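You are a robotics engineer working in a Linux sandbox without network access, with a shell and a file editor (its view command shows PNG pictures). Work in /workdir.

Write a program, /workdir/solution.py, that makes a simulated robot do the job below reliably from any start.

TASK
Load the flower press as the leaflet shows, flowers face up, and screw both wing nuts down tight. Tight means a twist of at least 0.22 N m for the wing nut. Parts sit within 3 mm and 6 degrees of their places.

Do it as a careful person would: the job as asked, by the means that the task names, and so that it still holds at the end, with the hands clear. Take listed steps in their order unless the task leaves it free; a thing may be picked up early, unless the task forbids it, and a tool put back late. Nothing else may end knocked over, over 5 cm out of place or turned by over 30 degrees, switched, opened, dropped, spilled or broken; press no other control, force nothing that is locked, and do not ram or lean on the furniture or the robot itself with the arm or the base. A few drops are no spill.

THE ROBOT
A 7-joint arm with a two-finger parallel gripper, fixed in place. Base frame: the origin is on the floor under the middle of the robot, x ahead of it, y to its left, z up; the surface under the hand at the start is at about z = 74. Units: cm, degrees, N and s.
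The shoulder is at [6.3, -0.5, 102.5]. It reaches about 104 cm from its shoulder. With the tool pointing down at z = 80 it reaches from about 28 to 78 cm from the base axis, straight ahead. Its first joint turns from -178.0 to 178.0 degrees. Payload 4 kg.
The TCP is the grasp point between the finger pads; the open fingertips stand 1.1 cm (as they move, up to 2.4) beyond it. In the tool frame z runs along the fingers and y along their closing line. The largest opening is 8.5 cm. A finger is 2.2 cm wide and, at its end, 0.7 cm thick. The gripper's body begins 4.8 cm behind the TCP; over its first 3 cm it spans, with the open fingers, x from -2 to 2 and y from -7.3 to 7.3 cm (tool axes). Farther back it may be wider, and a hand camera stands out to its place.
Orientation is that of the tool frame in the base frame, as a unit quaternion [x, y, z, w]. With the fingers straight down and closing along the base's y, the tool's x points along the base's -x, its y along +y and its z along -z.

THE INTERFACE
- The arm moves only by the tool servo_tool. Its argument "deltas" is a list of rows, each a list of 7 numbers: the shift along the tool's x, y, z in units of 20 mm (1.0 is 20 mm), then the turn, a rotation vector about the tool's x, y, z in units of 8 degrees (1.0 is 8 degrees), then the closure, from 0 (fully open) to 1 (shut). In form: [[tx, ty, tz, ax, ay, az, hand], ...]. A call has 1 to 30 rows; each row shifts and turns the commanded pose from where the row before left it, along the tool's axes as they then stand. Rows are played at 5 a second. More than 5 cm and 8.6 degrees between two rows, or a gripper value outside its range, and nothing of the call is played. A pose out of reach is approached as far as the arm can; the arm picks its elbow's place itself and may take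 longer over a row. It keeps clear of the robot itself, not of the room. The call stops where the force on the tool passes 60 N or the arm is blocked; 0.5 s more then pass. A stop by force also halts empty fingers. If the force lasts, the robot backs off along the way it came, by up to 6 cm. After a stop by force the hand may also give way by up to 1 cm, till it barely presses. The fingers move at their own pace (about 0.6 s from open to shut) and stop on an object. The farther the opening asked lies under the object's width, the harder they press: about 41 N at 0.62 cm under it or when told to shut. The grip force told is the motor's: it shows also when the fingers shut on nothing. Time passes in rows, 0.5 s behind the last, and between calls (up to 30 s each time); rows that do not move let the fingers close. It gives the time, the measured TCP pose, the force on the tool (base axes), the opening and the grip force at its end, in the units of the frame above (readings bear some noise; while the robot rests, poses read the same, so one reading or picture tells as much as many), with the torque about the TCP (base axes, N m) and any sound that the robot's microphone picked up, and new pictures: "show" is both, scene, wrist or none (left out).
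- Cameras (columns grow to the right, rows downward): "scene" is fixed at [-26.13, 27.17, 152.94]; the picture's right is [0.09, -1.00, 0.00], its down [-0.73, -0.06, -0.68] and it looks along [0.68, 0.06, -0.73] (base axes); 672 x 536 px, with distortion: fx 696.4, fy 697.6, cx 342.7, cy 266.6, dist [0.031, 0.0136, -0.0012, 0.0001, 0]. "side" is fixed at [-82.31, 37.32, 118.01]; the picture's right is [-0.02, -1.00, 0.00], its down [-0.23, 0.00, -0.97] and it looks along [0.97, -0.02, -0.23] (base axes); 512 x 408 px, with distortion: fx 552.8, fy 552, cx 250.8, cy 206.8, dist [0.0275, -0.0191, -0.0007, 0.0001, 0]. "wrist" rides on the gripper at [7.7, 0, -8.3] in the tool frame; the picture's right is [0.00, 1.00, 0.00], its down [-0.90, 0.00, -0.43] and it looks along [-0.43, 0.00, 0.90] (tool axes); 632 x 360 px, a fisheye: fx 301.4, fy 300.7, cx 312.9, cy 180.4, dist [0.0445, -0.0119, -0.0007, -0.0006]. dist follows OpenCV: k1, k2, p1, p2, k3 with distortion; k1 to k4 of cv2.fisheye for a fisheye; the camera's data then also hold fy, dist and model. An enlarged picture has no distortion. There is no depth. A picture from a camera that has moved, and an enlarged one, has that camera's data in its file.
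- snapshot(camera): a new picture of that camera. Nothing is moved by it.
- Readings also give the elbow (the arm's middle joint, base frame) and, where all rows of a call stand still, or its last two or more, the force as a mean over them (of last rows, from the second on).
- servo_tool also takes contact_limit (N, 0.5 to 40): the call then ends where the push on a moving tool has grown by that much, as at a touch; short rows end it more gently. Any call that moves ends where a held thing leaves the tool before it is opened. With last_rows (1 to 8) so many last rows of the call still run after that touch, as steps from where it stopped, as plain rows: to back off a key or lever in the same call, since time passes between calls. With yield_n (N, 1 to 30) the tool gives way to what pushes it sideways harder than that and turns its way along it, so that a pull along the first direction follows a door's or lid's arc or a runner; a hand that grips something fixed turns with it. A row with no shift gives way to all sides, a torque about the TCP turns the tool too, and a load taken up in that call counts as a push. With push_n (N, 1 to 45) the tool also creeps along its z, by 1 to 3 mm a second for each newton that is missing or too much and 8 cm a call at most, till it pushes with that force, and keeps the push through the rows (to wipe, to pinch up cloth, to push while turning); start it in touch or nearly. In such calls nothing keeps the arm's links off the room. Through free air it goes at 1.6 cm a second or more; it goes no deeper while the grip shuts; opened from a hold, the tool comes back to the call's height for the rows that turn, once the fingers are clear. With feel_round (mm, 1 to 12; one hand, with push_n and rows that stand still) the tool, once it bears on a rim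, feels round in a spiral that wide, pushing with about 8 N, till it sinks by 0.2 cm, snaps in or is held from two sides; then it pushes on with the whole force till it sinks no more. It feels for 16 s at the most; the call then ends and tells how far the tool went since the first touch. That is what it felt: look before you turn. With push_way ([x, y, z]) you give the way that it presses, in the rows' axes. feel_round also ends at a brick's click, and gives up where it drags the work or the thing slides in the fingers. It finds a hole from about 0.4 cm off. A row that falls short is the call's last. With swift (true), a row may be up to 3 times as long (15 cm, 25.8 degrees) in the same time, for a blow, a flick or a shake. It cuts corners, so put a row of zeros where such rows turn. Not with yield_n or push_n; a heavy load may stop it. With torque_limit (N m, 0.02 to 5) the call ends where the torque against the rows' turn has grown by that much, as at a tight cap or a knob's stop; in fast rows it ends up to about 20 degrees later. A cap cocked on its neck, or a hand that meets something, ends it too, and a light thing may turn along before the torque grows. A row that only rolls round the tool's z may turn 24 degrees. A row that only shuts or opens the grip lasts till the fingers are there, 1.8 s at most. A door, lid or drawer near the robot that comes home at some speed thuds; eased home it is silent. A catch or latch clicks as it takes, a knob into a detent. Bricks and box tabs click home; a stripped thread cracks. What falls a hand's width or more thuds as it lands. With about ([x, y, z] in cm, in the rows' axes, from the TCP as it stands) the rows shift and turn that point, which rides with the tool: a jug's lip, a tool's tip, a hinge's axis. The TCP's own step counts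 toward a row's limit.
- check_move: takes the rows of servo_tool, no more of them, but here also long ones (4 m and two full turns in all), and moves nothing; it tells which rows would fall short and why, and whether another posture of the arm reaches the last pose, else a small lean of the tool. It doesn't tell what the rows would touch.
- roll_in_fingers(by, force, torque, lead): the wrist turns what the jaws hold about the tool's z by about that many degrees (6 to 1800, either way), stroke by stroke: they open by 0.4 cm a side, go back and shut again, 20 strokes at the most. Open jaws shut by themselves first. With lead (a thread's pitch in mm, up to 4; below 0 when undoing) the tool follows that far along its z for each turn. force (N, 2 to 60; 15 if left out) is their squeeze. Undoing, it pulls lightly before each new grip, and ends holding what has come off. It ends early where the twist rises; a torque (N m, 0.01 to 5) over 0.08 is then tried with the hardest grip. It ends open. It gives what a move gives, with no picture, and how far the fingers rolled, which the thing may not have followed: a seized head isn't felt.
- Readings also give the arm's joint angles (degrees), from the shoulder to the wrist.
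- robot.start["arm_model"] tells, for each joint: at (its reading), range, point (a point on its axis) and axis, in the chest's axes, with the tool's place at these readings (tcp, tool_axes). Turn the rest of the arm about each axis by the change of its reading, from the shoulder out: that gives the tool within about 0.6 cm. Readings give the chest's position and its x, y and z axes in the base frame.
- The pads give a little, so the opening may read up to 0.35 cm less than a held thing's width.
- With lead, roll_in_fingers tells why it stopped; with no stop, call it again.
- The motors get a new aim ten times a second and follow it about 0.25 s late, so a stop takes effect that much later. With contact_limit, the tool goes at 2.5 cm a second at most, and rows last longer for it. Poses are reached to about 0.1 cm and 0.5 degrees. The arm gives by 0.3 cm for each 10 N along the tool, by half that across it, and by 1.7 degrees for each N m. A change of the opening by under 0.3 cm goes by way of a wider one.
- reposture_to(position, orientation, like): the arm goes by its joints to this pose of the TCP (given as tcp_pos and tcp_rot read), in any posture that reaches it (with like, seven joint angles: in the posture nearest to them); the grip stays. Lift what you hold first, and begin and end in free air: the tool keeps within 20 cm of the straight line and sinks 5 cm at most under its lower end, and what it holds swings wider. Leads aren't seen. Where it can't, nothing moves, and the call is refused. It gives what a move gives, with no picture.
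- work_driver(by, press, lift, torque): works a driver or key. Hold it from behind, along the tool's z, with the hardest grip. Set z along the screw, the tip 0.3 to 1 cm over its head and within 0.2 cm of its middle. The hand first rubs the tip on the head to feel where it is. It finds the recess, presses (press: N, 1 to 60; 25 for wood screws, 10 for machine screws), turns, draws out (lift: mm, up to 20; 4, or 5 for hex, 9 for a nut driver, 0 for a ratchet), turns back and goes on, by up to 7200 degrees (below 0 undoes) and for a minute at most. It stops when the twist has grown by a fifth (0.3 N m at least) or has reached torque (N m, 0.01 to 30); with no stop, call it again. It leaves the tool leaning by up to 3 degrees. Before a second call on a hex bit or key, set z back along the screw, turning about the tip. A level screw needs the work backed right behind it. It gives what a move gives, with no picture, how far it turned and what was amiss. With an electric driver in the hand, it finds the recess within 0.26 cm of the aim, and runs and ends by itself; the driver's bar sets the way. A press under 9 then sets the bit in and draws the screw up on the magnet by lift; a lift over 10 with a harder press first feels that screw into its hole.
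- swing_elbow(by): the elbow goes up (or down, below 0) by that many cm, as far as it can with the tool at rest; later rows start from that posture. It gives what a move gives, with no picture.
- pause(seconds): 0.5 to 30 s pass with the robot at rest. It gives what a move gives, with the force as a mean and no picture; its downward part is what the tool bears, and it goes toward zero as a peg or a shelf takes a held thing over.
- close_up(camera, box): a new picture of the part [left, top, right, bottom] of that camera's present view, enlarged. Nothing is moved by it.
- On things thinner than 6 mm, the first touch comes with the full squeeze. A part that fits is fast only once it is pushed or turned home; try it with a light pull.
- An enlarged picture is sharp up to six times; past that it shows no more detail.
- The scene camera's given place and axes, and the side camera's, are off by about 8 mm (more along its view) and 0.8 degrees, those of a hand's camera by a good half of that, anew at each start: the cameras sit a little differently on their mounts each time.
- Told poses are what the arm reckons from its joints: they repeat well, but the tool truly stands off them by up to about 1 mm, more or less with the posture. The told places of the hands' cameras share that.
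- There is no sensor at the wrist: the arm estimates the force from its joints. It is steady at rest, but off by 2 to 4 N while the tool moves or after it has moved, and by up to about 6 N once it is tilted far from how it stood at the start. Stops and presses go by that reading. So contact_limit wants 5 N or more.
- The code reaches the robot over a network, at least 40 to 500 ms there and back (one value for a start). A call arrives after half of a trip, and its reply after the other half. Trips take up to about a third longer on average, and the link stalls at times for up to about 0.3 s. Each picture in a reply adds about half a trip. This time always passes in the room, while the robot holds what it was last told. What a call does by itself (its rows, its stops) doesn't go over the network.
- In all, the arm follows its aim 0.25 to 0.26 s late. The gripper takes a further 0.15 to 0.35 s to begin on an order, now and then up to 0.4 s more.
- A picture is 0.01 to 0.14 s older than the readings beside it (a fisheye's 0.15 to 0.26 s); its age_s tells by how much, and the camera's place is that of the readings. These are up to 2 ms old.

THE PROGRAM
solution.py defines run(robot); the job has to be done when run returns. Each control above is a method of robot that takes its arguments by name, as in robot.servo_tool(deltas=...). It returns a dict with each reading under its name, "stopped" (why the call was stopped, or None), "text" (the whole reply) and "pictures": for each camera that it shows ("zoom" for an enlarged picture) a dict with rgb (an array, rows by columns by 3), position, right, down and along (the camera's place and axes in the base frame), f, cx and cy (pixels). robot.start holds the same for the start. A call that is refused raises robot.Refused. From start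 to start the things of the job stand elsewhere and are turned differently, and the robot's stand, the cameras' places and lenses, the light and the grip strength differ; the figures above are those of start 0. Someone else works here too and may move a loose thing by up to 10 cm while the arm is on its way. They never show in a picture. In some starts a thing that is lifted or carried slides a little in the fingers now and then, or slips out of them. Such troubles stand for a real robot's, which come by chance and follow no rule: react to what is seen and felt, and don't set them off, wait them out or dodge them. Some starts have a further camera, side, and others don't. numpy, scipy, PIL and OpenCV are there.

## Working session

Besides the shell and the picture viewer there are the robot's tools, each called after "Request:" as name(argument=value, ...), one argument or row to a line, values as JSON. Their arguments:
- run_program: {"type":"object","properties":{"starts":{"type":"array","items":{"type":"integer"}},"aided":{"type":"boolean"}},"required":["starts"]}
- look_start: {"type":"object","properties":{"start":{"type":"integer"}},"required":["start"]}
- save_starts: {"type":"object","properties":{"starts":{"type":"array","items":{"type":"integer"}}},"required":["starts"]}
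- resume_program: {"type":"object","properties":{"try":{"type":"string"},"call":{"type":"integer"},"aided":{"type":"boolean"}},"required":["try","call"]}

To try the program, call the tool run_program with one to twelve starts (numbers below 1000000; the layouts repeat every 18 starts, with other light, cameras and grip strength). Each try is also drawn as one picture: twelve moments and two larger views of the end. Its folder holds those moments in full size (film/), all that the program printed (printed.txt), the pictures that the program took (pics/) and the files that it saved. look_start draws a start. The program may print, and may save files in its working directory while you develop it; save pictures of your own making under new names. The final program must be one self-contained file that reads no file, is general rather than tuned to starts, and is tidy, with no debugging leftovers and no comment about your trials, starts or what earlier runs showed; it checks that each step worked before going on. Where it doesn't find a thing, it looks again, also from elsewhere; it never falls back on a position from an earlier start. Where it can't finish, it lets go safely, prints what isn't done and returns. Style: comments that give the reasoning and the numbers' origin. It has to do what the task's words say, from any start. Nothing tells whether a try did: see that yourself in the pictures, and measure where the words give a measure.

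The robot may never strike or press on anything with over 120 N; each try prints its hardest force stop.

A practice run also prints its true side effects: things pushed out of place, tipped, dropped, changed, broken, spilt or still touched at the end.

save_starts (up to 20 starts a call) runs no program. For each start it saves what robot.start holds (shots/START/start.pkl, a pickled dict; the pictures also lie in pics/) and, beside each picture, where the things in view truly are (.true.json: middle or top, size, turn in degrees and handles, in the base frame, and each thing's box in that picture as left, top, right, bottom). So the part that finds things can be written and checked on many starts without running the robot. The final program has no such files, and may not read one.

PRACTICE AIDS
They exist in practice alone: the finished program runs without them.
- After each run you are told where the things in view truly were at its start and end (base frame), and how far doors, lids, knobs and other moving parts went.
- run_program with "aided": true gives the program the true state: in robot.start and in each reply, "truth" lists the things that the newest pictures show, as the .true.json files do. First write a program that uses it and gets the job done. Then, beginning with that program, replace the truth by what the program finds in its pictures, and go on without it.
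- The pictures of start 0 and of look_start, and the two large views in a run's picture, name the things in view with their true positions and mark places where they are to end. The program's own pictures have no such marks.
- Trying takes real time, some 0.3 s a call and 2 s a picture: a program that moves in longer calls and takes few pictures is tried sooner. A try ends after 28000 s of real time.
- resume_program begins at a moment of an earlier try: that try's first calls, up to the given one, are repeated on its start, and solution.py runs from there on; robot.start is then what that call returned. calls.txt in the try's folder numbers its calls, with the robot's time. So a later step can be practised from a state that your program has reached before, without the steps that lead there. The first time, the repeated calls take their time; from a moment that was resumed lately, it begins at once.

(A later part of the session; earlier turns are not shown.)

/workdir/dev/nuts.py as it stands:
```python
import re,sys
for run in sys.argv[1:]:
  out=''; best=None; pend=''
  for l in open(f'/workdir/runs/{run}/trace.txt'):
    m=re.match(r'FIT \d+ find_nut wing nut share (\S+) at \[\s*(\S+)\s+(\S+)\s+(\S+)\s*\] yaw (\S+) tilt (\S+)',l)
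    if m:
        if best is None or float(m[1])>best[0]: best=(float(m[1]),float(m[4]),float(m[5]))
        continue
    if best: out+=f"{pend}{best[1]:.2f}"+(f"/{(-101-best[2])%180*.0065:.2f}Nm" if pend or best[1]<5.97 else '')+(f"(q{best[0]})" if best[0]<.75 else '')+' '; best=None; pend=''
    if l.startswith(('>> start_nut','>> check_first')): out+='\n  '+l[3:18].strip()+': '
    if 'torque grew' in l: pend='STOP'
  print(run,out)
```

```bash
cd /workdir; sed -n 270,520p src/g_job.py
```

```text
    # ------------------------------------------------------------ moving a part

    def seat(self, x):
        """Where the next part comes to rest at this place along the press."""
        under = [THICKNESS.get(name, 0) for name, place in STEPS[:len(self.fitted)] if place in (0, x)]
        return self.press @ shift(x, 0, BASE_THICK + sum(under))

    def release_pose(self, hold, seat, ground):
        """The pose at which the held part is let go on the studs, or None if the hand cannot bring it there.

        A nut is set on the stud's tip. Other parts go down till the fingertips are just over the stack.
        """
        arm, tip = self.arm, self.press[2, 3] + STUD_TOP
        if angle_between(hold.at[:3, 2], -EZ) > {"wing nut": 8, "buffer": 30, "washer": 53}.get(hold.name, 45):
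            return None
        if hold.name == "wing nut":
            at = shift(z=tip - seat[2, 3]) @ seat
            return at @ turn(EZ, arm.roll(hold.tool(at)) - FIRST_ROLL)
        options = [seat] if hold.name in PLATES else [seat @ turn(EZ, way) for way in range(0, 360, 20)]
        for at in sorted(options, key=lambda at: angle_between(hold.tool(at)[:3, 0], arm.tool[:3, 0])):
            at = shift(z=max(0.0, hold.lift(ground, at)) + 0.1) @ at
            if at[2, 3] < tip - 0.3 and all(arm.reaches(shift(z=z) @ hold.tool(at), 140) for z in (0, 6)):
                return at
        return None

    def take(self, part, seat):
        arm, ground = self.arm, self.ground(without=part)
        # The part's own height is known better than the board's, so what it lies on is set to meet it.
        sunk = ground.lift(part.at, part.shape.corners, 0)
        if abs(sunk) < 0.2:
            ground.to_board = shift(z=sunk) @ ground.to_board

        def next_step(hold):
            tool = hold.tool(part.at)
            cost = 1.5 * sum(distance(tool, other) < 1.2 and angle_between(tool[:3, 1], other[:3, 1]) < 6 for other in self.tried)
            if self.release_pose(hold, seat, ground) is not None:
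                return cost
            lean = hold.lean_left()
            return cost + (10 if lean is None else 1.5 + lean / 16)

        grasp = choose_grasp(part, arm, ground, next_step)
        if grasp is None:
            raise Setback(f"there was no room to take the {part.name}")
        hold, tool = grasp
        self.tried.append(hold.tool(part.at))
        arm.grip(hold.opening)
        self.travel(tool @ shift(z=-3))
        view = self.look(part.middle, part.shape.radius + 1, without=part)
        at, share = best_of(fit(part.shape, at, [view], 0.2, [1, 1, 1, 5, 5, 5 * (part.name not in RINGS)])
                            for at in (part.at, search(part.shape, part.at, view, [0.3, 0.3, 0.3, 0, 0, 0], 0.07)))
        # On its riser a plate meets 0.94 of its edges or more, and still 0.7 if it has been slid along.
        if share < (0.8 if part.name in PLATES and len(self.tried) == 1 else SEEN):
            raise Setback(f"the {part.name} is no longer where it was")
        tool, part.at = levelled(at) @ inverse(part.at) @ tool, levelled(at)
        if arm.creep(tool @ shift(z=-0.15)):
            raise Setback(f"the fingers met something on the way to the {part.name}")
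        arm.settle(tool)
        arm.grip(hold.width - SQUEEZE[part.name])
        if not arm.gripping or abs(arm.gap - hold.width) > 0.5:
            raise Setback(f"the fingers did not close on the {part.name}")
        error = inverse(arm.tool) @ tool
        hold.at = shift(error[0, 3], 0, error[2, 3]) @ hold.at
        self.loose.remove(part)
        self.held = hold
        self.lift_off()

    def lift_off(self):
        """Lifts the part just taken. A plate that hangs on a stud is levelled first, or it would jam and lift the press."""
        arm, hold = self.arm, self.held
        at, ways = arm.tool @ hold.at, []
        for x, stud in itertools.product((-STUD_X, STUD_X), repeat=2):
            hole = apply(at, (x, 0, 0))
            if hold.name in PLATES and np.linalg.norm((hole - self.seat(stud)[:3, 3])[:2]) < 0.5:
                top = apply(at, hold.shape.corners)[:, 2].max()
                ways = [hold.tool(level((*hole[:2], top), heading(at[:3, 0])) @ shift(-x))]
        arm.go(*ways, shift(z=3 if ways else 1.5) @ (ways or [arm.tool])[0], stride=1)
        if not arm.gripping:
            raise Setback(f"the {hold.name} has slipped from the fingers")

    def look_in_hand(self):
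        """Finds the held part anew, as it may have slid or swung between the pads; returns the view."""
        arm, hold = self.arm, self.held
        if not arm.gripping:
            raise Setback(f"the {hold.name} has slipped from the fingers")
        plate, at = hold.name in PLATES, arm.tool @ hold.at
        if hold.name in RINGS:  # like the other parts, it then has its y along the closing line
            at = at @ turn(EZ, heading(hold.at[1, :3]) - 90)
        view = arm.look(apply(at, hold.shape.middle) - (0 if plate else 0.8 * EZ), 9 if plate else 3.4)
        closing = np.eye(3)[np.abs(arm.tool[:3, 1] @ at[:3, :3]).argmax()]
        spread = [1, 1, 1, *20 * closing + 4] * np.append(np.ones(5), hold.name not in RINGS)
        fits = [fit(hold.shape, at, [view], 0.2, spread)]
        if fits[0][1] < 0.8:
            swings = [closing * step * (4 if plate else 12) for step in range(-6, 7)]
            for swing in swings + [EZ * spin for spin in (-30, -15, 15, 30) if hold.name == "wing nut"]:
                near = search(hold.shape, at @ nudged(hold.shape, [0, 0, 0, *swing])[0], view,
                              [*1.5 * (1 - closing), 0, 0, 0], 0.1)
                near, share = fit(hold.shape, near, [view], 0.2, spread)
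                # A washer swung by 70 degrees has the same outline again, so the smaller swing is preferred.
                fits.append((near, share - 0.002 * angle_between(near[:3, 2], at[:3, 2])))
        found, share = best_of(fits)
        if share < SEEN - 0.1:
            raise Setback(f"the {hold.name} does not show in the hand")
        hold.at = inverse(view.tool) @ found
        return view

    def sight_stud(self, tool, x):
        """From this pose, drawn back till the camera sees past the held part, finds both that and the stud anew."""
        arm, hold = self.arm, self.held
        tip = apply(self.press, raised(circle(0.6, (x, 0), 8), STUD_TOP))
        for _ in range(10):
            if not any(solid.placed(tool @ hold.at).hides(tip, (tool @ arm.mount)[:3, 3]).any() for solid in hold.shape.solids):
                break
            tool = shift(*-0.3 * unit(tool[:3, 0] * (1, 1, 0))) @ tool
        self.carry(tool)
        view = self.look_in_hand()
        view.screens += [solid.placed(view.tool @ hold.at) for solid in hold.shape.solids]
        stud = search(STUD, self.press @ shift(x), view, [0.2, 0.2, 0, 0, 0, 0], 0.03)
        stud, share = fit(STUD, stud, [view], 0.06, [1, 1, 0, 0, 0, 0])
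        if share > 0.5:
            self.press = stud @ shift(-x)

    def thread_on(self, x):
        """Brings the held part down over the stud or studs; says whether the hand could hold it that way."""
        arm, hold, plate = self.arm, self.held, self.held.name in PLATES
        for _ in range(4):
            end = self.release_pose(hold, self.seat(x), self.ground())
            if end is None:
                return False

            def tool_at(height):
                """The tool's pose that has the part's underside so far over the studs' tips."""
                return hold.tool(shift(z=self.press[2, 3] + STUD_TOP + height - end[2, 3]) @ end)

            planned = hold.at
            if plate:
                # It comes over the studs end first: a plate that falls on them sideways may turn over.
                along = apply(inverse(self.press), (arm.tool @ hold.at)[:3, 3])[0]
                ways = [arm.drawn_in(shift(*np.sign(along) * 17 * self.press[:3, 0]) @ tool_at(-3))] * int(abs(along) > 12)
                self.carry(*ways, tool_at(1.3))
                self.look_in_hand()
            else:
                self.sight_stud(tool_at(1.5), x)
            if angle_between(hold.at[:3, 2], planned[:3, 2]) > 5:  # it has swung, so the hand leans and looks again
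                continue
            end = self.release_pose(hold, self.seat(x), self.ground())
            if end is None:
                return False
            arm.go(tool_at(0.3), stride=1)
            arm.settle(tool_at(0.25))
            if self.start_nut(x) if hold.name == "wing nut" else self.slide_down(end):
                return True
            arm.go(shift(z=2) @ arm.tool, stride=1)
        raise Setback(f"the {hold.name} does not go onto the studs")

    def slide_down(self, end):
        """Lowers the held part over the studs' tips and on to its end pose; says whether it went on."""
        arm, hold, before = self.arm, self.held, self.held.at
        rest = max(0.0, self.press[2, 3] + STUD_TOP - 1 - end[2, 3])
        # A part that misses a stud is stopped by it, or gives way in the fingers; 1 cm down that shows.
        if arm.creep(hold.tool(shift(z=rest) @ end), stride=0.2, limit=6):
            return False
        self.look_in_hand()
        gave = apply(hold.at, hold.shape.middle) - apply(before, hold.shape.middle)
        if np.linalg.norm(gave) > 0.35 or angle_between(hold.at[:3, 2], before[:3, 2]) > (2.5 if hold.name in PLATES else 9):
            return False
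        hold.at = before
        if rest:
            arm.creep(hold.tool(end))
        return True

    def let_go(self, rise=3):
        """Opens and rises; returns the part as it was left."""
        hold, self.held = self.held, None
        part = self.in_work = Part(hold.name, self.arm.tool @ hold.at)
        self.arm.grip(hold.opening)
        if rise:
            self.arm.go(shift(z=rise) @ self.arm.tool, stride=1.5)
        return part

    def lay_down(self):
        """Sets the held part on a free place, upright if the hand can turn it so far, to take it anew."""
        arm, hold, ground = self.arm, self.held, self.ground()
        if hold.name in PLATES:
            places = [(self.board @ shift(x, y, RISER_HEIGHT), [np.eye(4)]) for x, y in RISERS]
        else:
            lean = hold.lean_left()
            if lean is None:
                # It stays as it hangs under upright fingers, closing toward the robot: the hand can then lean
                # along the board, where it has the most room.
                ways = [pointing_down((0, 0, 0), way) @ pose(hold.at[:3, :3]) for way in (0, 180)]
            else:
                ways = [turn(EZ, way) @ hold.resting(lean) for way in range(0, 360, 30)]
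            places = [(self.board @ shift(x, y), ways) for x in range(-12, 13, 2) for y in range(-18, 3, 2)]
        room = hold.shape.corners * (1, 1, 0) if hold.name in PLATES else np.zeros((1, 3))
        options = []
        for place, ways in places:
            if ground.lift(place, room, 0.8 if hold.name in PLATES else 2.8) < 0.1:
                for way in ways:
                    at = place @ shift(z=0.05 - apply(way, hold.shape.corners)[:, 2].min()) @ way
                    rise, tool = max(0.0, hold.lift(ground, at)), hold.tool(at)
                    if rise < hold.drop + 0.1 and arm.reaches(tool, 135) and arm.reaches(shift(z=6) @ tool, 135):
                        cost = distance(place, self.board @ shift(y=-13)) / 20 + abs(arm.roll(tool)) / 150 + 3 * rise
                        options.append((cost, shift(z=rise) @ tool))
        if not options:
            raise Setback(f"no free place for the {hold.name}")
        tool = min(options, key=lambda option: option[0])[1]
        self.carry(shift(z=2) @ tool)
        if not arm.creep(tool):
            arm.settle(tool)
        return self.let_go()

    def look_at_seat(self, x, radius, attempt):
        """A close-up from over the press; a later attempt has the light from another side."""
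        arm = self.arm
        arm.grip(OPEN)
        way = heading(arm.tool[:3, 0]) if attempt == 0 else heading(self.press[:3, 0]) + 90 * attempt
        for way in (way, way + 90, way + 180):
            over = pointing_down(apply(self.press, (x, 0, STUD_TOP + 7)), way) @ shift(-2)
            if arm.reaches(over, 160):
                break
        self.travel(over)
        return arm.look(apply(self.press, (x, 0, STUD_TOP - 1.5)), radius)

    def check_seated(self, name, x, attempt):
        """The pose of the plate or ring, if it lies on its seat."""
        seat, plate = self.seat(x), name in PLATES
        view = self.look_at_seat(x, 9 if plate else 3, attempt)
        if plate:
            press, share = fit(STUDS, self.press, [view], 0.15, [1, 1, 0, 0, 0, 5])
            if share > 0.5:
                self.press, seat = press, press @ inverse(self.press) @ seat
        at, share = fit(SHAPES[name], seat, [view], 0.15, [1, 1, 0.3, 1, 1, 5 * plate])
        # The part under it has the same outline, so the colour on top has to be the right one as well.
        face = at @ shift(z=THICKNESS[name])
        if plate:
            under = self.fitted[-1].name if self.fitted else "lid"  # the base is of the lid's wood
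            looks = plate_looks(view, face)[1:]
            right = np.linalg.norm(looks - LOOKS[name]) < np.linalg.norm(looks - LOOKS[under])
            right &= name == "lid" or (looks[2] > 0.02) == (name != "felt pad")  # glare bleaches cards, but not flowers
        else:
            redness = np.median(sample(tint(view, "buffer"), view.project(apply(face, raised(circle(0.65), 0)))[None]))
            right = (redness > 0.25) == (name == "buffer")
        if share < 0.65 or distance(at, seat) > 0.3 or at[2, 3] < seat[2, 3] - 0.16 or tilt_of(at) > 2.5 or not right:
            raise Setback(f"the {name} does not lie on its seat")
        return seat
```

```bash
cd /workdir; cat src/h_nuts.py; for s in 32 33 34 35 36 43 46 48; do echo == $s; python3 dev/nuts.py 032_start$s | cut -c1-200; done
```

```text
    # ------------------------------------------------------------ the wing nuts

    def start_nut(self, x):
        """Presses the held nut lightly on the stud's tip and turns it as far as the wrist goes; says whether it took."""
        arm, axis = self.arm, self.press @ shift(x)

        def turn_about_stud(degrees, **options):
            start = inverse(axis) @ arm.tool
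            steps = np.linspace(0, degrees, int(abs(degrees) / 8) + 2)[1:]
            return arm.follow([axis @ turn(EZ, -step) @ start for step in steps], torque_limit=STOP_TWIST, **options)

        arm.creep(shift(z=-0.45) @ arm.tool, stride=0.15, limit=5)
        if not turn_about_stud(-2 * FIRST_ROLL - 6, push_n=5):
            with contextlib.suppress(Setback):
                at = self.find_nut(x, axis[2, 3] + STUD_TOP - 0.3)
                if at[2, 3] < axis[2, 3] + STUD_TOP - 0.12:  # the stud's tip is in its hole
                    self.held.at = inverse(arm.tool) @ at
                    return True
        turn_about_stud(FIRST_ROLL - arm.roll(arm.tool))  # off the thread again, or lifting it would lift the press
        return False

    def on_stud(self, at):
        """Whether a nut at this pose sits square on a stud. It may then be on the thread, and must not be lifted."""
        x, y, z = apply(inverse(self.press), at[:3, 3])
        return tilt_of(at) < 8 and np.hypot(abs(x) - STUD_X, y) < 0.4 and z > STACK_TOP - 0.5

    def find_nut(self, x, z, view=None):
        """The pose of the nut that sits on this stud at about this height."""
        shape, place = SHAPES["wing nut"], np.append(self.seat(x)[:2, 3], z)
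        view = view or self.arm.look(place + 0.8 * EZ, 3)
        # The arm's error changes by up to 2 mm as the wrist rolls, so the nut is also sought to the sides.
        at, share = best_of(fit(shape, search(shape, level(place, way), view, [0.21, 0.21, 0.51, 0, 0, 16], 0.1), [view],
                                0.15, [1, 1, 1, 5, 5, 20]) for way in range(0, 180, 30))
        if share < SEEN or not self.on_stud(at):
            raise Setback("the wing nut does not sit square on its stud")
        return at

    def stroke(self, x, at, end, step, **options):
        """Turns the nut by about half a turn, till the wrist's roll is at end; returns its pose and if it bound.

        The fingers take it by the hub, with the wings between them: where the hub slips, the pads' edges
        drive the wings.
        """
        arm = self.arm
        tool = pointing_down((*self.seat(x)[:2, 3], at[2, 3] + 0.3 + fingertip(2 * HUB_RADIUS)), heading(at[:3, 0]))
        if not 60 <= (end - arm.roll(tool)) * np.sign(end) < 240:
            tool = tool @ turn(EZ, 180)
        if distance(arm.tool, tool) > 1:
            self.travel(shift(z=2.5) @ tool)
            arm.creep(tool)
        else:
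            arm.roll_by(arm.roll(tool) - arm.roll(arm.tool))
        arm.settle(tool, within=0.07)
        arm.grip(0)
        if abs(arm.gap - 2 * HUB_RADIUS) > 0.6:
            raise Setback("the fingers did not close on the wing nut's hub")
        bound = arm.roll_by(end - arm.roll(arm.tool), step, **options)
        arm.grip(CLEAR_OF_WINGS)
        return self.find_nut(x, at[2, 3]), bound

    def tighten(self, x, at, stops=2):
        """Screws the nut down till the torque has stopped so many strokes in a row; returns its pose."""
        arm, in_a_row = self.arm, 0
        tip, washer = self.press[2, 3] + STUD_TOP, self.press[2, 3] + STACK_TOP
        arm.grip(CLEAR_OF_WINGS)
        for _ in range(26):  # the 0.9 cm of 1 mm thread take 18 half turns
            # While the nut is high it may not have taken yet, so it is pressed on. Near the washer the rows
            # are short, as a stop takes effect 0.25 s late.
            press = {"push_n": 5} if at[2, 3] > tip - 0.22 else {}
            step = 22.5 if at[2, 3] > washer + 0.25 else 10
            at, bound = self.stroke(x, at, 90, step, torque_limit=STOP_TWIST, **press)
            in_a_row = in_a_row + 1 if bound else 0
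            if in_a_row == stops and at[2, 3] < washer + 0.3:
                arm.go(shift(z=4) @ arm.tool)
                return at
            if in_a_row == 3:  # it binds before it is down, so it is undone, to be started anew
                for _ in range(int((tip - at[2, 3]) / 0.05)):
                    at = self.stroke(x, at, -90, 22.5)[0]
                in_a_row = 0
        raise Setback("the wing nut does not get tight")

    # ------------------------------------------------------------ the whole

    def make_fast(self, attempt, at=None):
        """Notes the next part as fitted if it is on its seat; a nut that is on its stud is screwed down first."""
        name, x = STEPS[len(self.fitted)]
        if name == "wing nut":
            if at is None:
                at = self.find_nut(x, self.seat(x)[2, 3] + 0.4, self.look_at_seat(x, 3, attempt))
            at = self.tighten(x, at)
        else:
            at = self.check_seated(name, x, attempt)
        self.fitted.append(Part(name, at))
        self.in_work, self.tried = None, []

    def fit_next(self, *parts):
        name, x = STEPS[len(self.fitted)]
        parts = parts or [part for part in self.loose if part.name == name]
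        if not parts:
            raise Setback(f"no {name} is in sight")

        def rank(part):
            """One that lies in the way at the stud goes first, else a near one that lies level."""
            away = np.linalg.norm((part.middle - self.seat(x)[:3, 3])[:2])
            return away > 4, away + tilt_of(part.at)

        part = min(parts, key=rank)
        for _ in range(4):
            self.in_work = part
            self.take(part, self.seat(x))
            if self.thread_on(x):
                return self.make_fast(0, self.let_go(0 if name == "wing nut" else 3).at)
            part = self.lay_down()
            if name not in PLATES:
                self.arm.grip(OPEN)
                part = self.inspect(name, part.middle)
            self.loose.append(part)
        raise Setback(f"the {name} cannot be held as it goes on")

    def free_hand(self):
        """Sets down what the fingers hold, if anything, and rises clear."""
        arm = self.arm
        if self.held and arm.gripping:
            arm.go(arm.drawn_in(shift(z=2) @ arm.tool), stride=1)
            with contextlib.suppress(Setback):
                self.look_in_hand()
            self.lay_down()
        elif self.held:
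            self.in_work = Part(self.held.name, arm.tool @ self.held.at)
        self.held = None
        if arm.reading["grip_force"] > 1:
            arm.grip(min(arm.gap + 1.1, OPEN))
        if self.board is not None and arm.tool[2, 3] < self.board[2, 3] + CLEAR_HEIGHT - 1:
            back = arm.drawn_in(arm.tool @ shift(z=-2.5))
            arm.go(back, arm.at_height(back, max(back[2, 3], self.board[2, 3] + CLEAR_HEIGHT)), stride=2)

    def withdraw(self):
        """As free_hand; a part for which no free place is found is lowered till it touches, and let go there."""
        try:
            self.free_hand()
        except TROUBLES:
            if self.held:
                self.arm.creep(self.arm.at_height(self.arm.tool, self.board[2, 3]))
                self.let_go()
            self.free_hand()

    def try_again(self, attempt):
        """After a setback the part may be on its seat after all. If not, it is looked for, at times with all small parts."""
        self.free_hand()
        with contextlib.suppress(Setback):
            return self.make_fast(attempt)
        self.free_hand()
        name, views = STEPS[len(self.fitted)][0], self.wide_views(attempt - 1)
        if attempt % 3 == 0:
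            self.lost += [part for part in self.loose if part.name in SMALL and part is not self.in_work]
        if self.in_work and self.in_work not in self.lost:
            self.lost.append(self.in_work)
        self.loose = [part for part in self.loose if part not in self.lost]
        self.check_plates(views)
        for small in SMALL:
            self.note_small(views, small, attempt - 1)
        if name in PLATES and self.missing(name):
            return self.fit_next(self.note_fallen(views, name, self.in_work.middle if self.in_work else self.press[:3, 3]))
        if self.missing(name) and attempt < 4:  # its twin could get tangled with it
            raise Setback(f"a {name} is not in sight")
        self.fit_next()

    def check_first_nut(self, attempt):
        """Drawing down one end of the lid may slacken the nut at the other."""
        self.free_hand()
        at = self.find_nut(-STUD_X, self.fitted[-2].at[2, 3], self.look_at_seat(-STUD_X, 3, attempt))
        self.tighten(-STUD_X, at, stops=1)

    def load(self):
        self.find_board()
        insist(self.prepare, 3)
        while len(self.fitted) < len(STEPS):
            insist(lambda attempt: self.try_again(attempt) if attempt else self.fit_next(), TRIES)
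        insist(self.check_first_nut, 3)


def insist(step, tries):
    """Calls step(attempt) till it works."""
    for attempt in range(tries):
        try:
            return step(attempt)
        except TROUBLES as trouble:
            if attempt == tries - 1:
                raise
            print(f"Trying again: {trouble}.")


def run(robot):
    job = Job(robot)
    try:
        job.load()
        print("The press is loaded and both wing nuts are tight.")
    except TROUBLES as trouble:
        left = ", ".join(name for name, _ in STEPS[len(job.fitted):]) or "the last check of the first wing nut"
        print(f"Stopped: {trouble}. Not done: {left}.")
    with contextlib.suppress(*TROUBLES):
        job.withdraw()
== 32
032_start32 
  start_nut -5.9: 6.43 6.41 6.38 6.32 6.28 6.24 6.17 6.12 6.07 6.00 5.96/0.53Nm 5.89/0.38Nm STOP5.89/0.46Nm STOP5.90/0.50Nm 
  start_nut 5.9 c: 6.48 6.41 6.36 6.31 6.27 6.22 6.16 6.13 6.07 6.03 5.97 5.95/0.46Nm STOP5.92/0.60Nm STOP5.88/0.64Nm 
  check_first_nut: 5.88/0.50Nm STOP5.90/0.55Nm 
== 33
032_start33 
  start_nut -5.9: 6.32 6.26 6.21 6.15 6.11 6.10 6.04 6.00 5.92/0.49Nm 5.88/0.49Nm 5.81/0.49Nm STOP5.83/1.04Nm STOP5.82/1.13Nm 
  start_nut 5.9 c: 6.32 6.34 6.29 6.24 6.19 6.14 6.10 6.04 5.98 5.97 5.89/0.58Nm 5.86/0.57Nm STOP5.81/0.42Nm STOP5.79/0.60Nm 
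  check_first_nut: 5.75/1.13Nm STOP5.78/0.04Nm 
== 34
032_start34 
  start_nut -5.9: 6.43 6.37 6.34 6.29 6.24 6.22 6.14 6.08 6.04 5.96/0.53Nm 5.85/0.53Nm STOP5.83/0.99Nm STOP5.80/1.11Nm 
  start_nut 5.9 c: 6.41 6.37 6.36 6.31 6.26 6.21 6.16 6.11 6.05 6.02 5.91/0.61Nm 5.87/0.46Nm STOP5.81/0.55Nm STOP5.84/0.62Nm 
  check_first_nut: 5.78/1.10Nm STOP5.84/1.15Nm 
== 35
032_start35 
  start_nut -5.9: 6.41 6.35 6.31 6.25 6.23 6.17 6.13 6.06 6.01 5.95/0.52Nm 5.92/0.52Nm STOP5.89/0.38Nm STOP5.88/0.49Nm 
  start_nut 5.9 c: 6.42 6.37 6.31 6.27 6.21 6.14 6.09 6.08 6.01 5.99 5.92/0.59Nm 5.93/0.44Nm STOP5.86/0.60Nm STOP5.83/0.66Nm 
  check_first_nut: 5.87/0.49Nm STOP5.87/0.58Nm 
== 36
032_start36 
  start_nut -5.9: 6.40 6.34 6.29 6.26 6.17 6.12 6.07 6.04 6.00 5.95/0.49Nm 5.87/0.49Nm STOP5.87/1.03Nm STOP5.84/1.11Nm 
  start_nut 5.9 c: 6.45 6.35 6.31 6.23 6.20 6.16 6.12 6.04 5.99 6.00 5.87/0.58Nm STOP5.87/1.14Nm STOP5.86/0.01Nm 
  check_first_nut: 5.84/1.11Nm STOP5.89/1.16Nm 
== 43
032_start43 
  start_nut -5.9: 6.41 6.35 6.33 6.29 6.23 6.18 6.15 6.09 6.08 5.97/0.52Nm 5.92/0.52Nm 5.86/0.37Nm STOP5.91/0.50Nm STOP5.88/0.57Nm 
  start_nut 5.9 c: 6.42 6.36 6.29 6.25 6.23 6.17 6.08 6.06 6.01 5.96/0.60Nm 5.88/0.59Nm STOP5.89/0.05Nm STOP5.89/0.11Nm 
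  check_first_nut: 5.88/0.57Nm STOP5.90/0.64Nm 
== 46
032_start46 
  start_nut -5.9: 6.39 6.40 6.32 6.24 6.23 6.22 6.15 6.08 6.05 5.96/0.43Nm 5.94/0.44Nm STOP5.86/0.29Nm STOP5.86/0.46Nm 
  start_nut 5.9 c: 6.43 6.37 6.32 6.29 6.21 6.20 6.15 6.08 6.07 6.00 5.90/0.50Nm 5.88/0.36Nm STOP5.82/0.46Nm STOP5.84/0.54Nm 
  check_first_nut: 5.88/0.45Nm STOP5.86/0.52Nm 
== 48
032_start48 
  start_nut -5.9: 6.32 6.28 6.24 6.16 6.13 6.08 6.00 5.98 5.94/0.46Nm 5.90/0.46Nm 5.81/0.46Nm STOP5.83/0.88Nm STOP5.85/0.98Nm 
  start_nut 5.9 c: 6.38 6.33 6.25 6.22 6.17 6.14 6.10 6.04 5.98 5.91/0.54Nm 5.89/0.54Nm 5.84/0.39Nm STOP5.78/0.50Nm STOP5.82/0.62Nm 
  check_first_nut: 5.76/0.98Nm STOP5.80/1.06Nm 
```

```bash
cd /workdir; cat dev/nuts.py; cat dev/trace.py; ls runs/032_start35; tail -45 runs/032_start35/printed.txt | cut -c1-260
```

```text
import re,sys
for run in sys.argv[1:]:
  out=''; best=None; pend=''
  for l in open(f'/workdir/runs/{run}/trace.txt'):
    m=re.match(r'FIT \d+ find_nut wing nut share (\S+) at \[\s*(\S+)\s+(\S+)\s+(\S+)\s*\] yaw (\S+) tilt (\S+)',l)
    if m:
        if best is None or float(m[1])>best[0]: best=(float(m[1]),float(m[4]),float(m[5]))
        continue
    if best: out+=f"{pend}{best[1]:.2f}"+(f"/{(-101-best[2])%180*.0065:.2f}Nm" if pend or best[1]<5.97 else '')+(f"(q{best[0]})" if best[0]<.75 else '')+' '; best=None; pend=''
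    if l.startswith(('>> start_nut','>> check_first')): out+='\n  '+l[3:18].strip()+': '
    if 'torque grew' in l: pend='STOP'
  print(run,out)
# dev only: log every call and save every view
import pickle as _pk, os as _os, time as _tm, builtins as _bi, traceback as _tb
np.set_printoptions(precision=3,suppress=True,linewidth=170)
_truth=[None]; _n=[0]; _f=[None]; _job=[None]
def log(*a):
    if _f[0] is None: _f[0]=open('trace.txt','w')
    _bi.print(*a,file=_f[0],flush=True)
def print(*a): _bi.print(f'#{_n[0]}',*a,flush=True); log('PRINT',*a)
def rel(T):
    J=_job[0]; return show(inverse(J.board)@T) if J is not None and J.board is not None else show(T)
def _trace(robot):
    class T:
        def __getattr__(s,k):
            f=getattr(robot,k)
            if not callable(f) or k=='Refused': return f
            def g(**kw):
                r=f(**kw); _n[0]+=1
                if 'truth' in r: _truth[0]=r['truth']
                if 'tcp_pos' in r:
                    d=kw.get('deltas'); o={a:b for a,b in kw.items() if a!='deltas'}
                    log(f"   #{_n[0]} t{r['clock']} {sys._getframe(3).f_code.co_name} n={len(d) if d else ''} {o or ''} p{r['tcp_pos']} F{r['contact_force']} T{r['torque']} gap {r['finger_gap']} {r['grip_force']} j{[round(j) for j in r['joint angles'][2:]]} {r['stopped'] or ''}", [l for l in r['text'].split('\n') if l.split(':')[0] not in ('clock','tcp_pos','tcp_rot','contact_force','torque','finger_gap','grip_force','joint angles','elbow','chest position','chest axes') and not l.startswith(('joints allow','stopped'))] or '')
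                return r
            return g
    return T()
import sys
_look=Arm.look
def _l(self,p,r):
    v=_look(self,p,r); v.n=v.picture['n']=_n[0]; _os.makedirs('views',exist_ok=True)
    _pk.dump(dict(rgb=v.picture['rgb'],white=self.white,f=v.f,cx=v.centre[0],cy=v.centre[1],camera=v.camera,tool=v.tool,gap=self.gap,point=p,truth=_truth[0]),open(f'views/{_n[0]:04d}.pkl','wb'))
    log(f'   #{_n[0]} look r={r}')
    return v
Arm.look=_l
_fit=fit; _k=[0]
def fit(shape,at,views,reach,spread):
    T,q=_fit(shape,at,views,reach,spread); fr=sys._getframe(1)
    while fr.f_code.co_name in ('best_of','<listcomp>','<genexpr>'): fr=fr.f_back
    who=fr.f_code.co_name
    if who not in ('sight_plates','fit_plate') and not (who=='look_in_hand' and 'swing' in fr.f_locals and q<.6) and not (who=='find_nut' and q<.55) and not (who=='best_pose' and len(views)>1 and q<.5):
        name=([k for k,v in SHAPES.items() if v is shape]+['other'])[0]; d=inverse(at)@T; _k[0]+=1
        log(f'FIT {_k[0]} {who} {name} share {q:.2f} at {rel(T)} moved {T[:3,3]-at[:3,3]} {np.degrees(Rotation.from_matrix(d[:3,:3]).as_rotvec()).round(1)}')
        _os.makedirs('fits',exist_ok=True); cv2.imwrite(f'fits/{_k[0]:03d}_{_n[0]}_{who}.jpg',draw(views[0],[(shape,T,(0,255,0))]))
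    return T,q
def _wrap(name):
    f=getattr(Job,name)
    def g(self,*a,**k):
        _job[0]=self; log(f'>> {name}',*[x for x in a if isinstance(x,(str,int,float))],f'cpu {_tm.process_time():.0f}')
        if name=='fit_next':
            A=self.arm; _pk.dump(dict(board=self.board,press=self.press,loose=[(p.name,p.at) for p in self.loose],fitted=[(p.name,p.at) for p in self.fitted],mount=A.mount,white=A.white,skew=np.median(A.skews,axis=0),asked=A.asked_gap),open(f'state_{_n[0]}.pkl','wb'))
        try: return f(self,*a,**k)
        except Setback as e: log(f'!! {name}: {e}'); raise
    setattr(Job,name,g)
for _m in ('find_board','calibrate','note_plates','inspect','check_plates','find_studs','take','thread_on','lay_down','check_seated','fit_next','start_nut','tighten','try_again','slide_down','check_first_nut','free_hand','note_fallen'): _wrap(_m)
_cg=choose_grasp
def choose_grasp(part,arm,ground,nxt):
    r=_cg(part,arm,ground,nxt)
    if r is None: log('GRASP none',rel(part.at)); return r
    h,T=r; log(f'GRASP {part.name} w {h.width:.2f} open {h.opening:.2f} tool {rel(T)} roll {arm.roll(T):.0f} in hand {show(h.at)} next {nxt(h):.1f}'); return h,T
_sm=solve_mount
def solve_mount(s):
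    m,e=_sm(s); log('MOUNT',[len(x) for x in s],m[:3,3],np.degrees(Rotation.from_matrix((inverse(TOLD_MOUNT)@m)[:3,:3]).as_rotvec()),e); return m,e
_pl=plate_looks
def plate_looks(v,f):
    r=_pl(v,f)
    if sys._getframe(1).f_code.co_name=='check_seated': log('LOOKS',r)
    return r
def restore(job,f):
    d=_pk.load(open(f,'rb')); A=job.arm; job.board,job.press=d['board'],d['press']; A.mount,A.white,A.skews,A.asked_gap=d['mount'],d['white'],[d['skew']],d['asked']
    job.loose=[Part(*p) for p in d['loose']]; job.fitted=[Part(*p) for p in d['fitted']]; _job[0]=job
_run=run
def run(robot):
    try: _run(_trace(robot))
    except Exception: log(_tb.format_exc()); raise
    finally: print(f'end cpu {_tm.process_time():.0f}')
def resumed(robot,start,state):
    class P:
        def __getattr__(s,k): return getattr(robot,k)
    p=P(); p.start=_pk.load(open(f'/workdir/shots/{start}/start.pkl','rb'))
    job=Job(p); restore(job,f'/workdir/runs/{state}.pkl'); job.arm.reading=robot.pause(seconds=0.5); return job
calls.txt
film
film.png
fits
pics
printed.txt
solution.py
state_115.pkl
state_133.pkl
state_153.pkl
state_174.pkl
state_192.pkl
state_222.pkl
state_240.pkl
state_260.pkl
state_279.pkl
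state_298.pkl
state_385.pkl
state_47.pkl
state_70.pkl
state_92.pkl
trace.txt
views
#498 The press is loaded and both wing nuts are tight.
#499 end cpu 132
```

```bash
cd /workdir; grep -n "hub" -B14 -A10 runs/032_start33/printed.txt | cut -c1-220
```

```text
[ctx5] exp 023 (resume 022_start8 call 418): with push_n>=10 the hand does not ride up on a flat washer; lift NOT confirmed (rows only unloaded the arm)
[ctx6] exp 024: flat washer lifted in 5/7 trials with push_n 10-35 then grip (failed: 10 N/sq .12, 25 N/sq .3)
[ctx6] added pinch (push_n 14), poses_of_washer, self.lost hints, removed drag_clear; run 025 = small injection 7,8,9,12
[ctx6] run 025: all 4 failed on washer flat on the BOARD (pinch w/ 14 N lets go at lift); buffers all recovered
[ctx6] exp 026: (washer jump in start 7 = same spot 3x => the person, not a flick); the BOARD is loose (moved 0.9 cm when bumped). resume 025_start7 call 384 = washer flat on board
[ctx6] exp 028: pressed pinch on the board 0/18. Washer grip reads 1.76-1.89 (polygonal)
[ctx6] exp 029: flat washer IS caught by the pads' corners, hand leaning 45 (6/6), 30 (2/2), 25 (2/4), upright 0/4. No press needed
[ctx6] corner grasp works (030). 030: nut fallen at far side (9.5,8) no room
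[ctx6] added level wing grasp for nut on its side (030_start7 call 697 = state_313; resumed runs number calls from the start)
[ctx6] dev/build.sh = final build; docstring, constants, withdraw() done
1:#426 Trying again: the fingers did not close on the wing nut's hub.
2-#515 The press is loaded and both wing nuts are tight.
3-#516 end cpu 131
```

```bash
cd /workdir; grep -n "torque_limit\|find_nut wing" runs/032_start43/trace.txt | tail -42 | cut -c1-250
```

```text
677:   #388 t700.1 roll_by n=21 {'torque_limit': 0.4} p[49.23, 39.91, 83.65] F[-0.5, 0.9, -1.1] T[-0.43, 0.04, 0.12] gap 1.2 30.5 j[-64, 70, 56, 77, 39] stopped in row 5: the torque grew by the amount asked; the commanded pose is now the measured one
680:FIT 193 find_nut wing nut share 0.91 at [-5.831  0.07   5.906] yaw -177.69 tilt 0.32 moved [-0.001 -0.04  -0.054] [0.3 0.1 1.8]
681:FIT 194 find_nut wing nut share 0.91 at [-5.829  0.07   5.905] yaw -177.69 tilt 0.32 moved [-0.037  0.095  0.144] [ 0.3  0.1 -0.4]
686:   #395 t708.0 roll_by n=19 {'torque_limit': 0.4} p[49.19, 39.89, 83.67] F[-1.2, 1.2, -1.6] T[-0.4, -0.1, -0.12] gap 1.24 30.4 j[-64, 70, 56, 77, 30] stopped in row 5: the torque grew by the amount asked; the commanded pose is now the measured on
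689:FIT 195 find_nut wing nut share 0.87 at [-5.817  0.003  5.884] yaw 170.71 tilt 0.40 moved [-0.002  0.04   0.078] [ 0.2  0.3 -0.5]
718:   #417 t746.8 follow n=30 {'torque_limit': 0.4, 'push_n': 5} p[57.1, 32.12, 84.35] F[-4.6, 0.9, 3.6] T[-0.71, -0.34, 0.14] gap 3.4 30.6 j[-26, 66, 22, 66, -93]  
719:   #418 t749.8 follow n=12 {'torque_limit': 0.4, 'push_n': 5} p[57.95, 32.24, 84.33] F[-2.7, 1.3, 4.1] T[-0.56, 0.0, 0.08] gap 3.4 31.0 j[-7, 65, 6, 64, -153]  ['mean force: [-2.87, 1.16, 3.74]']
721:FIT 200 find_nut wing nut share 0.55 at [5.837 0.188 6.425] yaw 28.55 tilt 0.23 moved [-0.04  -0.058  0.118] [-0.2 -0.  -1. ]
722:FIT 201 find_nut wing nut share 0.55 at [5.836 0.196 6.412] yaw 179.63 tilt 0.41 moved [-0.109 -0.224  0.305] [ 0.3  0.3 -0.9]
723:FIT 202 find_nut wing nut share 0.92 at [5.834 0.193 6.416] yaw -162.34 tilt 0.37 moved [-0.052 -0.175  0.209] [ 0.3 -0.2 -0.5]
733:   #428 t767.8 roll_by n=10 {'torque_limit': 0.4} p[57.62, 31.68, 84.24] F[0.6, 0.2, -1.4] T[-0.16, 0.06, 0.19] gap 1.32 31.0 j[54, 67, -46, 75, -62]  
736:FIT 203 find_nut wing nut share 0.94 at [5.849 0.102 6.36 ] yaw 168.75 tilt 0.21 moved [ 0.044 -0.064  0.144] [ 0.1 -0.2  0.6]
740:   #434 t779.1 roll_by n=9 {'torque_limit': 0.4} p[57.64, 31.58, 84.13] F[-0.4, 1.2, -1.5] T[-0.22, -0.03, 0.02] gap 1.32 31.4 j[56, 68, -48, 75, -62]  
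743:FIT 204 find_nut wing nut share 0.92 at [5.829 0.098 6.29 ] yaw 168.10 tilt 0.19 moved [-0.072  0.122 -0.17 ] [ 0.1 -0.1 -0. ]
747:   #440 t790.6 roll_by n=9 {'torque_limit': 0.4} p[57.62, 31.61, 84.04] F[0.8, -0.5, -2.5] T[-0.32, 0.14, 0.02] gap 1.32 31.1 j[54, 68, -46, 75, -63]  
750:FIT 205 find_nut wing nut share 0.91 at [5.773 0.086 6.254] yaw 167.53 tilt 0.24 moved [ 0.029 -0.107  0.163] [ 0.2  0.1 -0.6]
753:   #445 t801.6 roll_by n=9 {'torque_limit': 0.4} p[57.58, 31.59, 84.03] F[1.2, -0.3, -1.6] T[-0.11, 0.0, -0.03] gap 1.32 30.8 j[53, 68, -45, 74, -63]  
756:FIT 206 find_nut wing nut share 0.95 at [5.888 0.076 6.23 ] yaw 168.70 tilt 0.19 moved [ 0.003 -0.022  0.076] [ 0.2 -0.   0.6]
757:FIT 207 find_nut wing nut share 0.57 at [5.885 0.084 6.22 ] yaw -179.29 tilt 0.67 moved [ 0.057 -0.028  0.067] [-0.5  0.5  1.1]
760:   #450 t811.4 roll_by n=9 {'torque_limit': 0.4} p[57.67, 31.55, 84.07] F[-0.2, -0.5, -1.8] T[-0.6, -0.14, 0.05] gap 1.32 30.7 j[56, 67, -48, 76, -62]  
763:FIT 208 find_nut wing nut share 0.90 at [5.798 0.1   6.171] yaw 168.07 tilt 0.24 moved [-0.043  0.058 -0.059] [ 0.2  0.1 -0.1]
766:   #455 t822.5 roll_by n=9 {'torque_limit': 0.4} p[57.62, 31.64, 84.02] F[-1.6, 1.6, -2.5] T[-0.36, 0.02, -0.1] gap 1.32 31.2 j[52, 68, -45, 74, -63]  
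769:FIT 209 find_nut wing nut share 0.89 at [5.879 0.106 6.075] yaw 168.10 tilt 0.18 moved [0.018 0.005 0.004] [ 0.2 -0.1 -0. ]
770:FIT 210 find_nut wing nut share 0.56 at [5.881 0.115 6.072] yaw -178.70 tilt 0.81 moved [ 0.076 -0.003  0.001] [-0.7  0.4  1.7]
774:   #461 t834.8 roll_by n=9 {'torque_limit': 0.4} p[57.65, 31.57, 83.94] F[-1.9, -1.7, -3.6] T[-0.25, -0.2, 0.04] gap 1.32 30.9 j[56, 68, -48, 75, -62]  
777:FIT 211 find_nut wing nut share 0.88 at [5.768 0.121 6.057] yaw 167.83 tilt 0.24 moved [-0.05   0.094 -0.118] [ 0.2  0.1 -0.3]
781:   #467 t847.5 roll_by n=19 {'torque_limit': 0.4} p[57.6, 31.58, 83.83] F[-0.9, 2.5, -1.5] T[-0.55, -0.1, -0.06] gap 1.32 31.0 j[-16, 66, 14, 64, -98]  
784:FIT 212 find_nut wing nut share 0.88 at [5.818 0.11  6.015] yaw 167.17 tilt 0.27 moved [ 0.028 -0.036  0.058] [0.2 0.2 2.1]
787:   #472 t858.7 roll_by n=19 {'torque_limit': 0.4} p[57.62, 31.6, 83.89] F[-1.8, 0.4, -2.1] T[-0.46, -0.02, 0.08] gap 1.32 31.3 j[-27, 65, 24, 66, -105]  
790:FIT 213 find_nut wing nut share 0.89 at [5.827 0.081 5.955] yaw 166.85 tilt 0.22 moved [-0.036  0.024 -0.06 ] [ 0.1  0.2 -1.3]
794:   #478 t872.0 roll_by n=19 {'torque_limit': 0.4} p[57.64, 31.65, 83.81] F[-0.7, 1.6, -1.8] T[-0.49, 0.06, -0.11] gap 1.32 31.4 j[-30, 66, 26, 66, -106]  
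797:FIT 214 find_nut wing nut share 0.87 at [5.805 0.073 5.885] yaw 168.35 tilt 0.74 moved [-0.058  0.034 -0.07 ] [0.2 0.7 0.2]
800:   #483 t884.0 roll_by n=19 {'torque_limit': 0.4} p[57.61, 31.62, 83.73] F[0.6, 1.4, -1.7] T[-0.27, -0.12, 0.01] gap 1.24 30.5 j[-52, 65, 46, 74, -54] stopped in row 13: the torque grew by the amount asked; the commanded pose is now the measured 
803:FIT 215 find_nut wing nut share 0.57 at [ 5.811 -0.038  5.878] yaw 60.73 tilt 0.30 moved [-0.018  0.001 -0.006] [-0.   0.3  0.2]
804:FIT 216 find_nut wing nut share 0.90 at [ 5.819 -0.028  5.895] yaw 71.38 tilt 0.48 moved [-0.032  0.003  0.01 ] [ 0.2  0.4 -0.6]
809:   #490 t892.5 roll_by n=9 {'torque_limit': 0.4} p[57.66, 31.58, 83.72] F[2.4, 2.7, -1.5] T[-0.42, -0.1, -0.17] gap 1.24 31.3 j[-61, 66, 55, 77, -64] stopped in row 5: the torque grew by the amount asked; the commanded pose is now the measured on
812:FIT 217 find_nut wing nut share 0.89 at [ 5.865 -0.025  5.893] yaw 62.48 tilt 0.33 moved [ 0.03  -0.027  0.098] [0.1 0.3 2. ]
813:FIT 218 find_nut wing nut share 0.89 at [ 5.865 -0.025  5.893] yaw 62.48 tilt 0.34 moved [ 0.003 -0.027 -0.002] [ 0.1  0.3 -0.2]
821:FIT 219 find_nut wing nut share 0.90 at [-5.93  -0.099  5.877] yaw 170.66 tilt 0.40 moved [-0.146 -0.009 -0.307] [ 0.3  0.3 -0.6]
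827:   #502 t914.0 roll_by n=18 {'torque_limit': 0.4} p[49.17, 39.93, 83.75] F[-1.4, 1.2, -2.8] T[-0.34, 0.06, -0.2] gap 1.24 30.2 j[-77, 70, 68, 85, 19] stopped in row 5: the torque grew by the amount asked; the commanded pose is now the measured on
830:FIT 220 find_nut wing nut share 0.58 at [-5.785  0.031  5.893] yaw 151.76 tilt 0.34 moved [0.012 0.043 0.116] [-0.   0.3  1.2]
831:FIT 221 find_nut wing nut share 0.91 at [-5.792  0.036  5.903] yaw 161.16 tilt 0.38 moved [-0.002  0.075  0.127] [ 0.1  0.4 -0.8]
```

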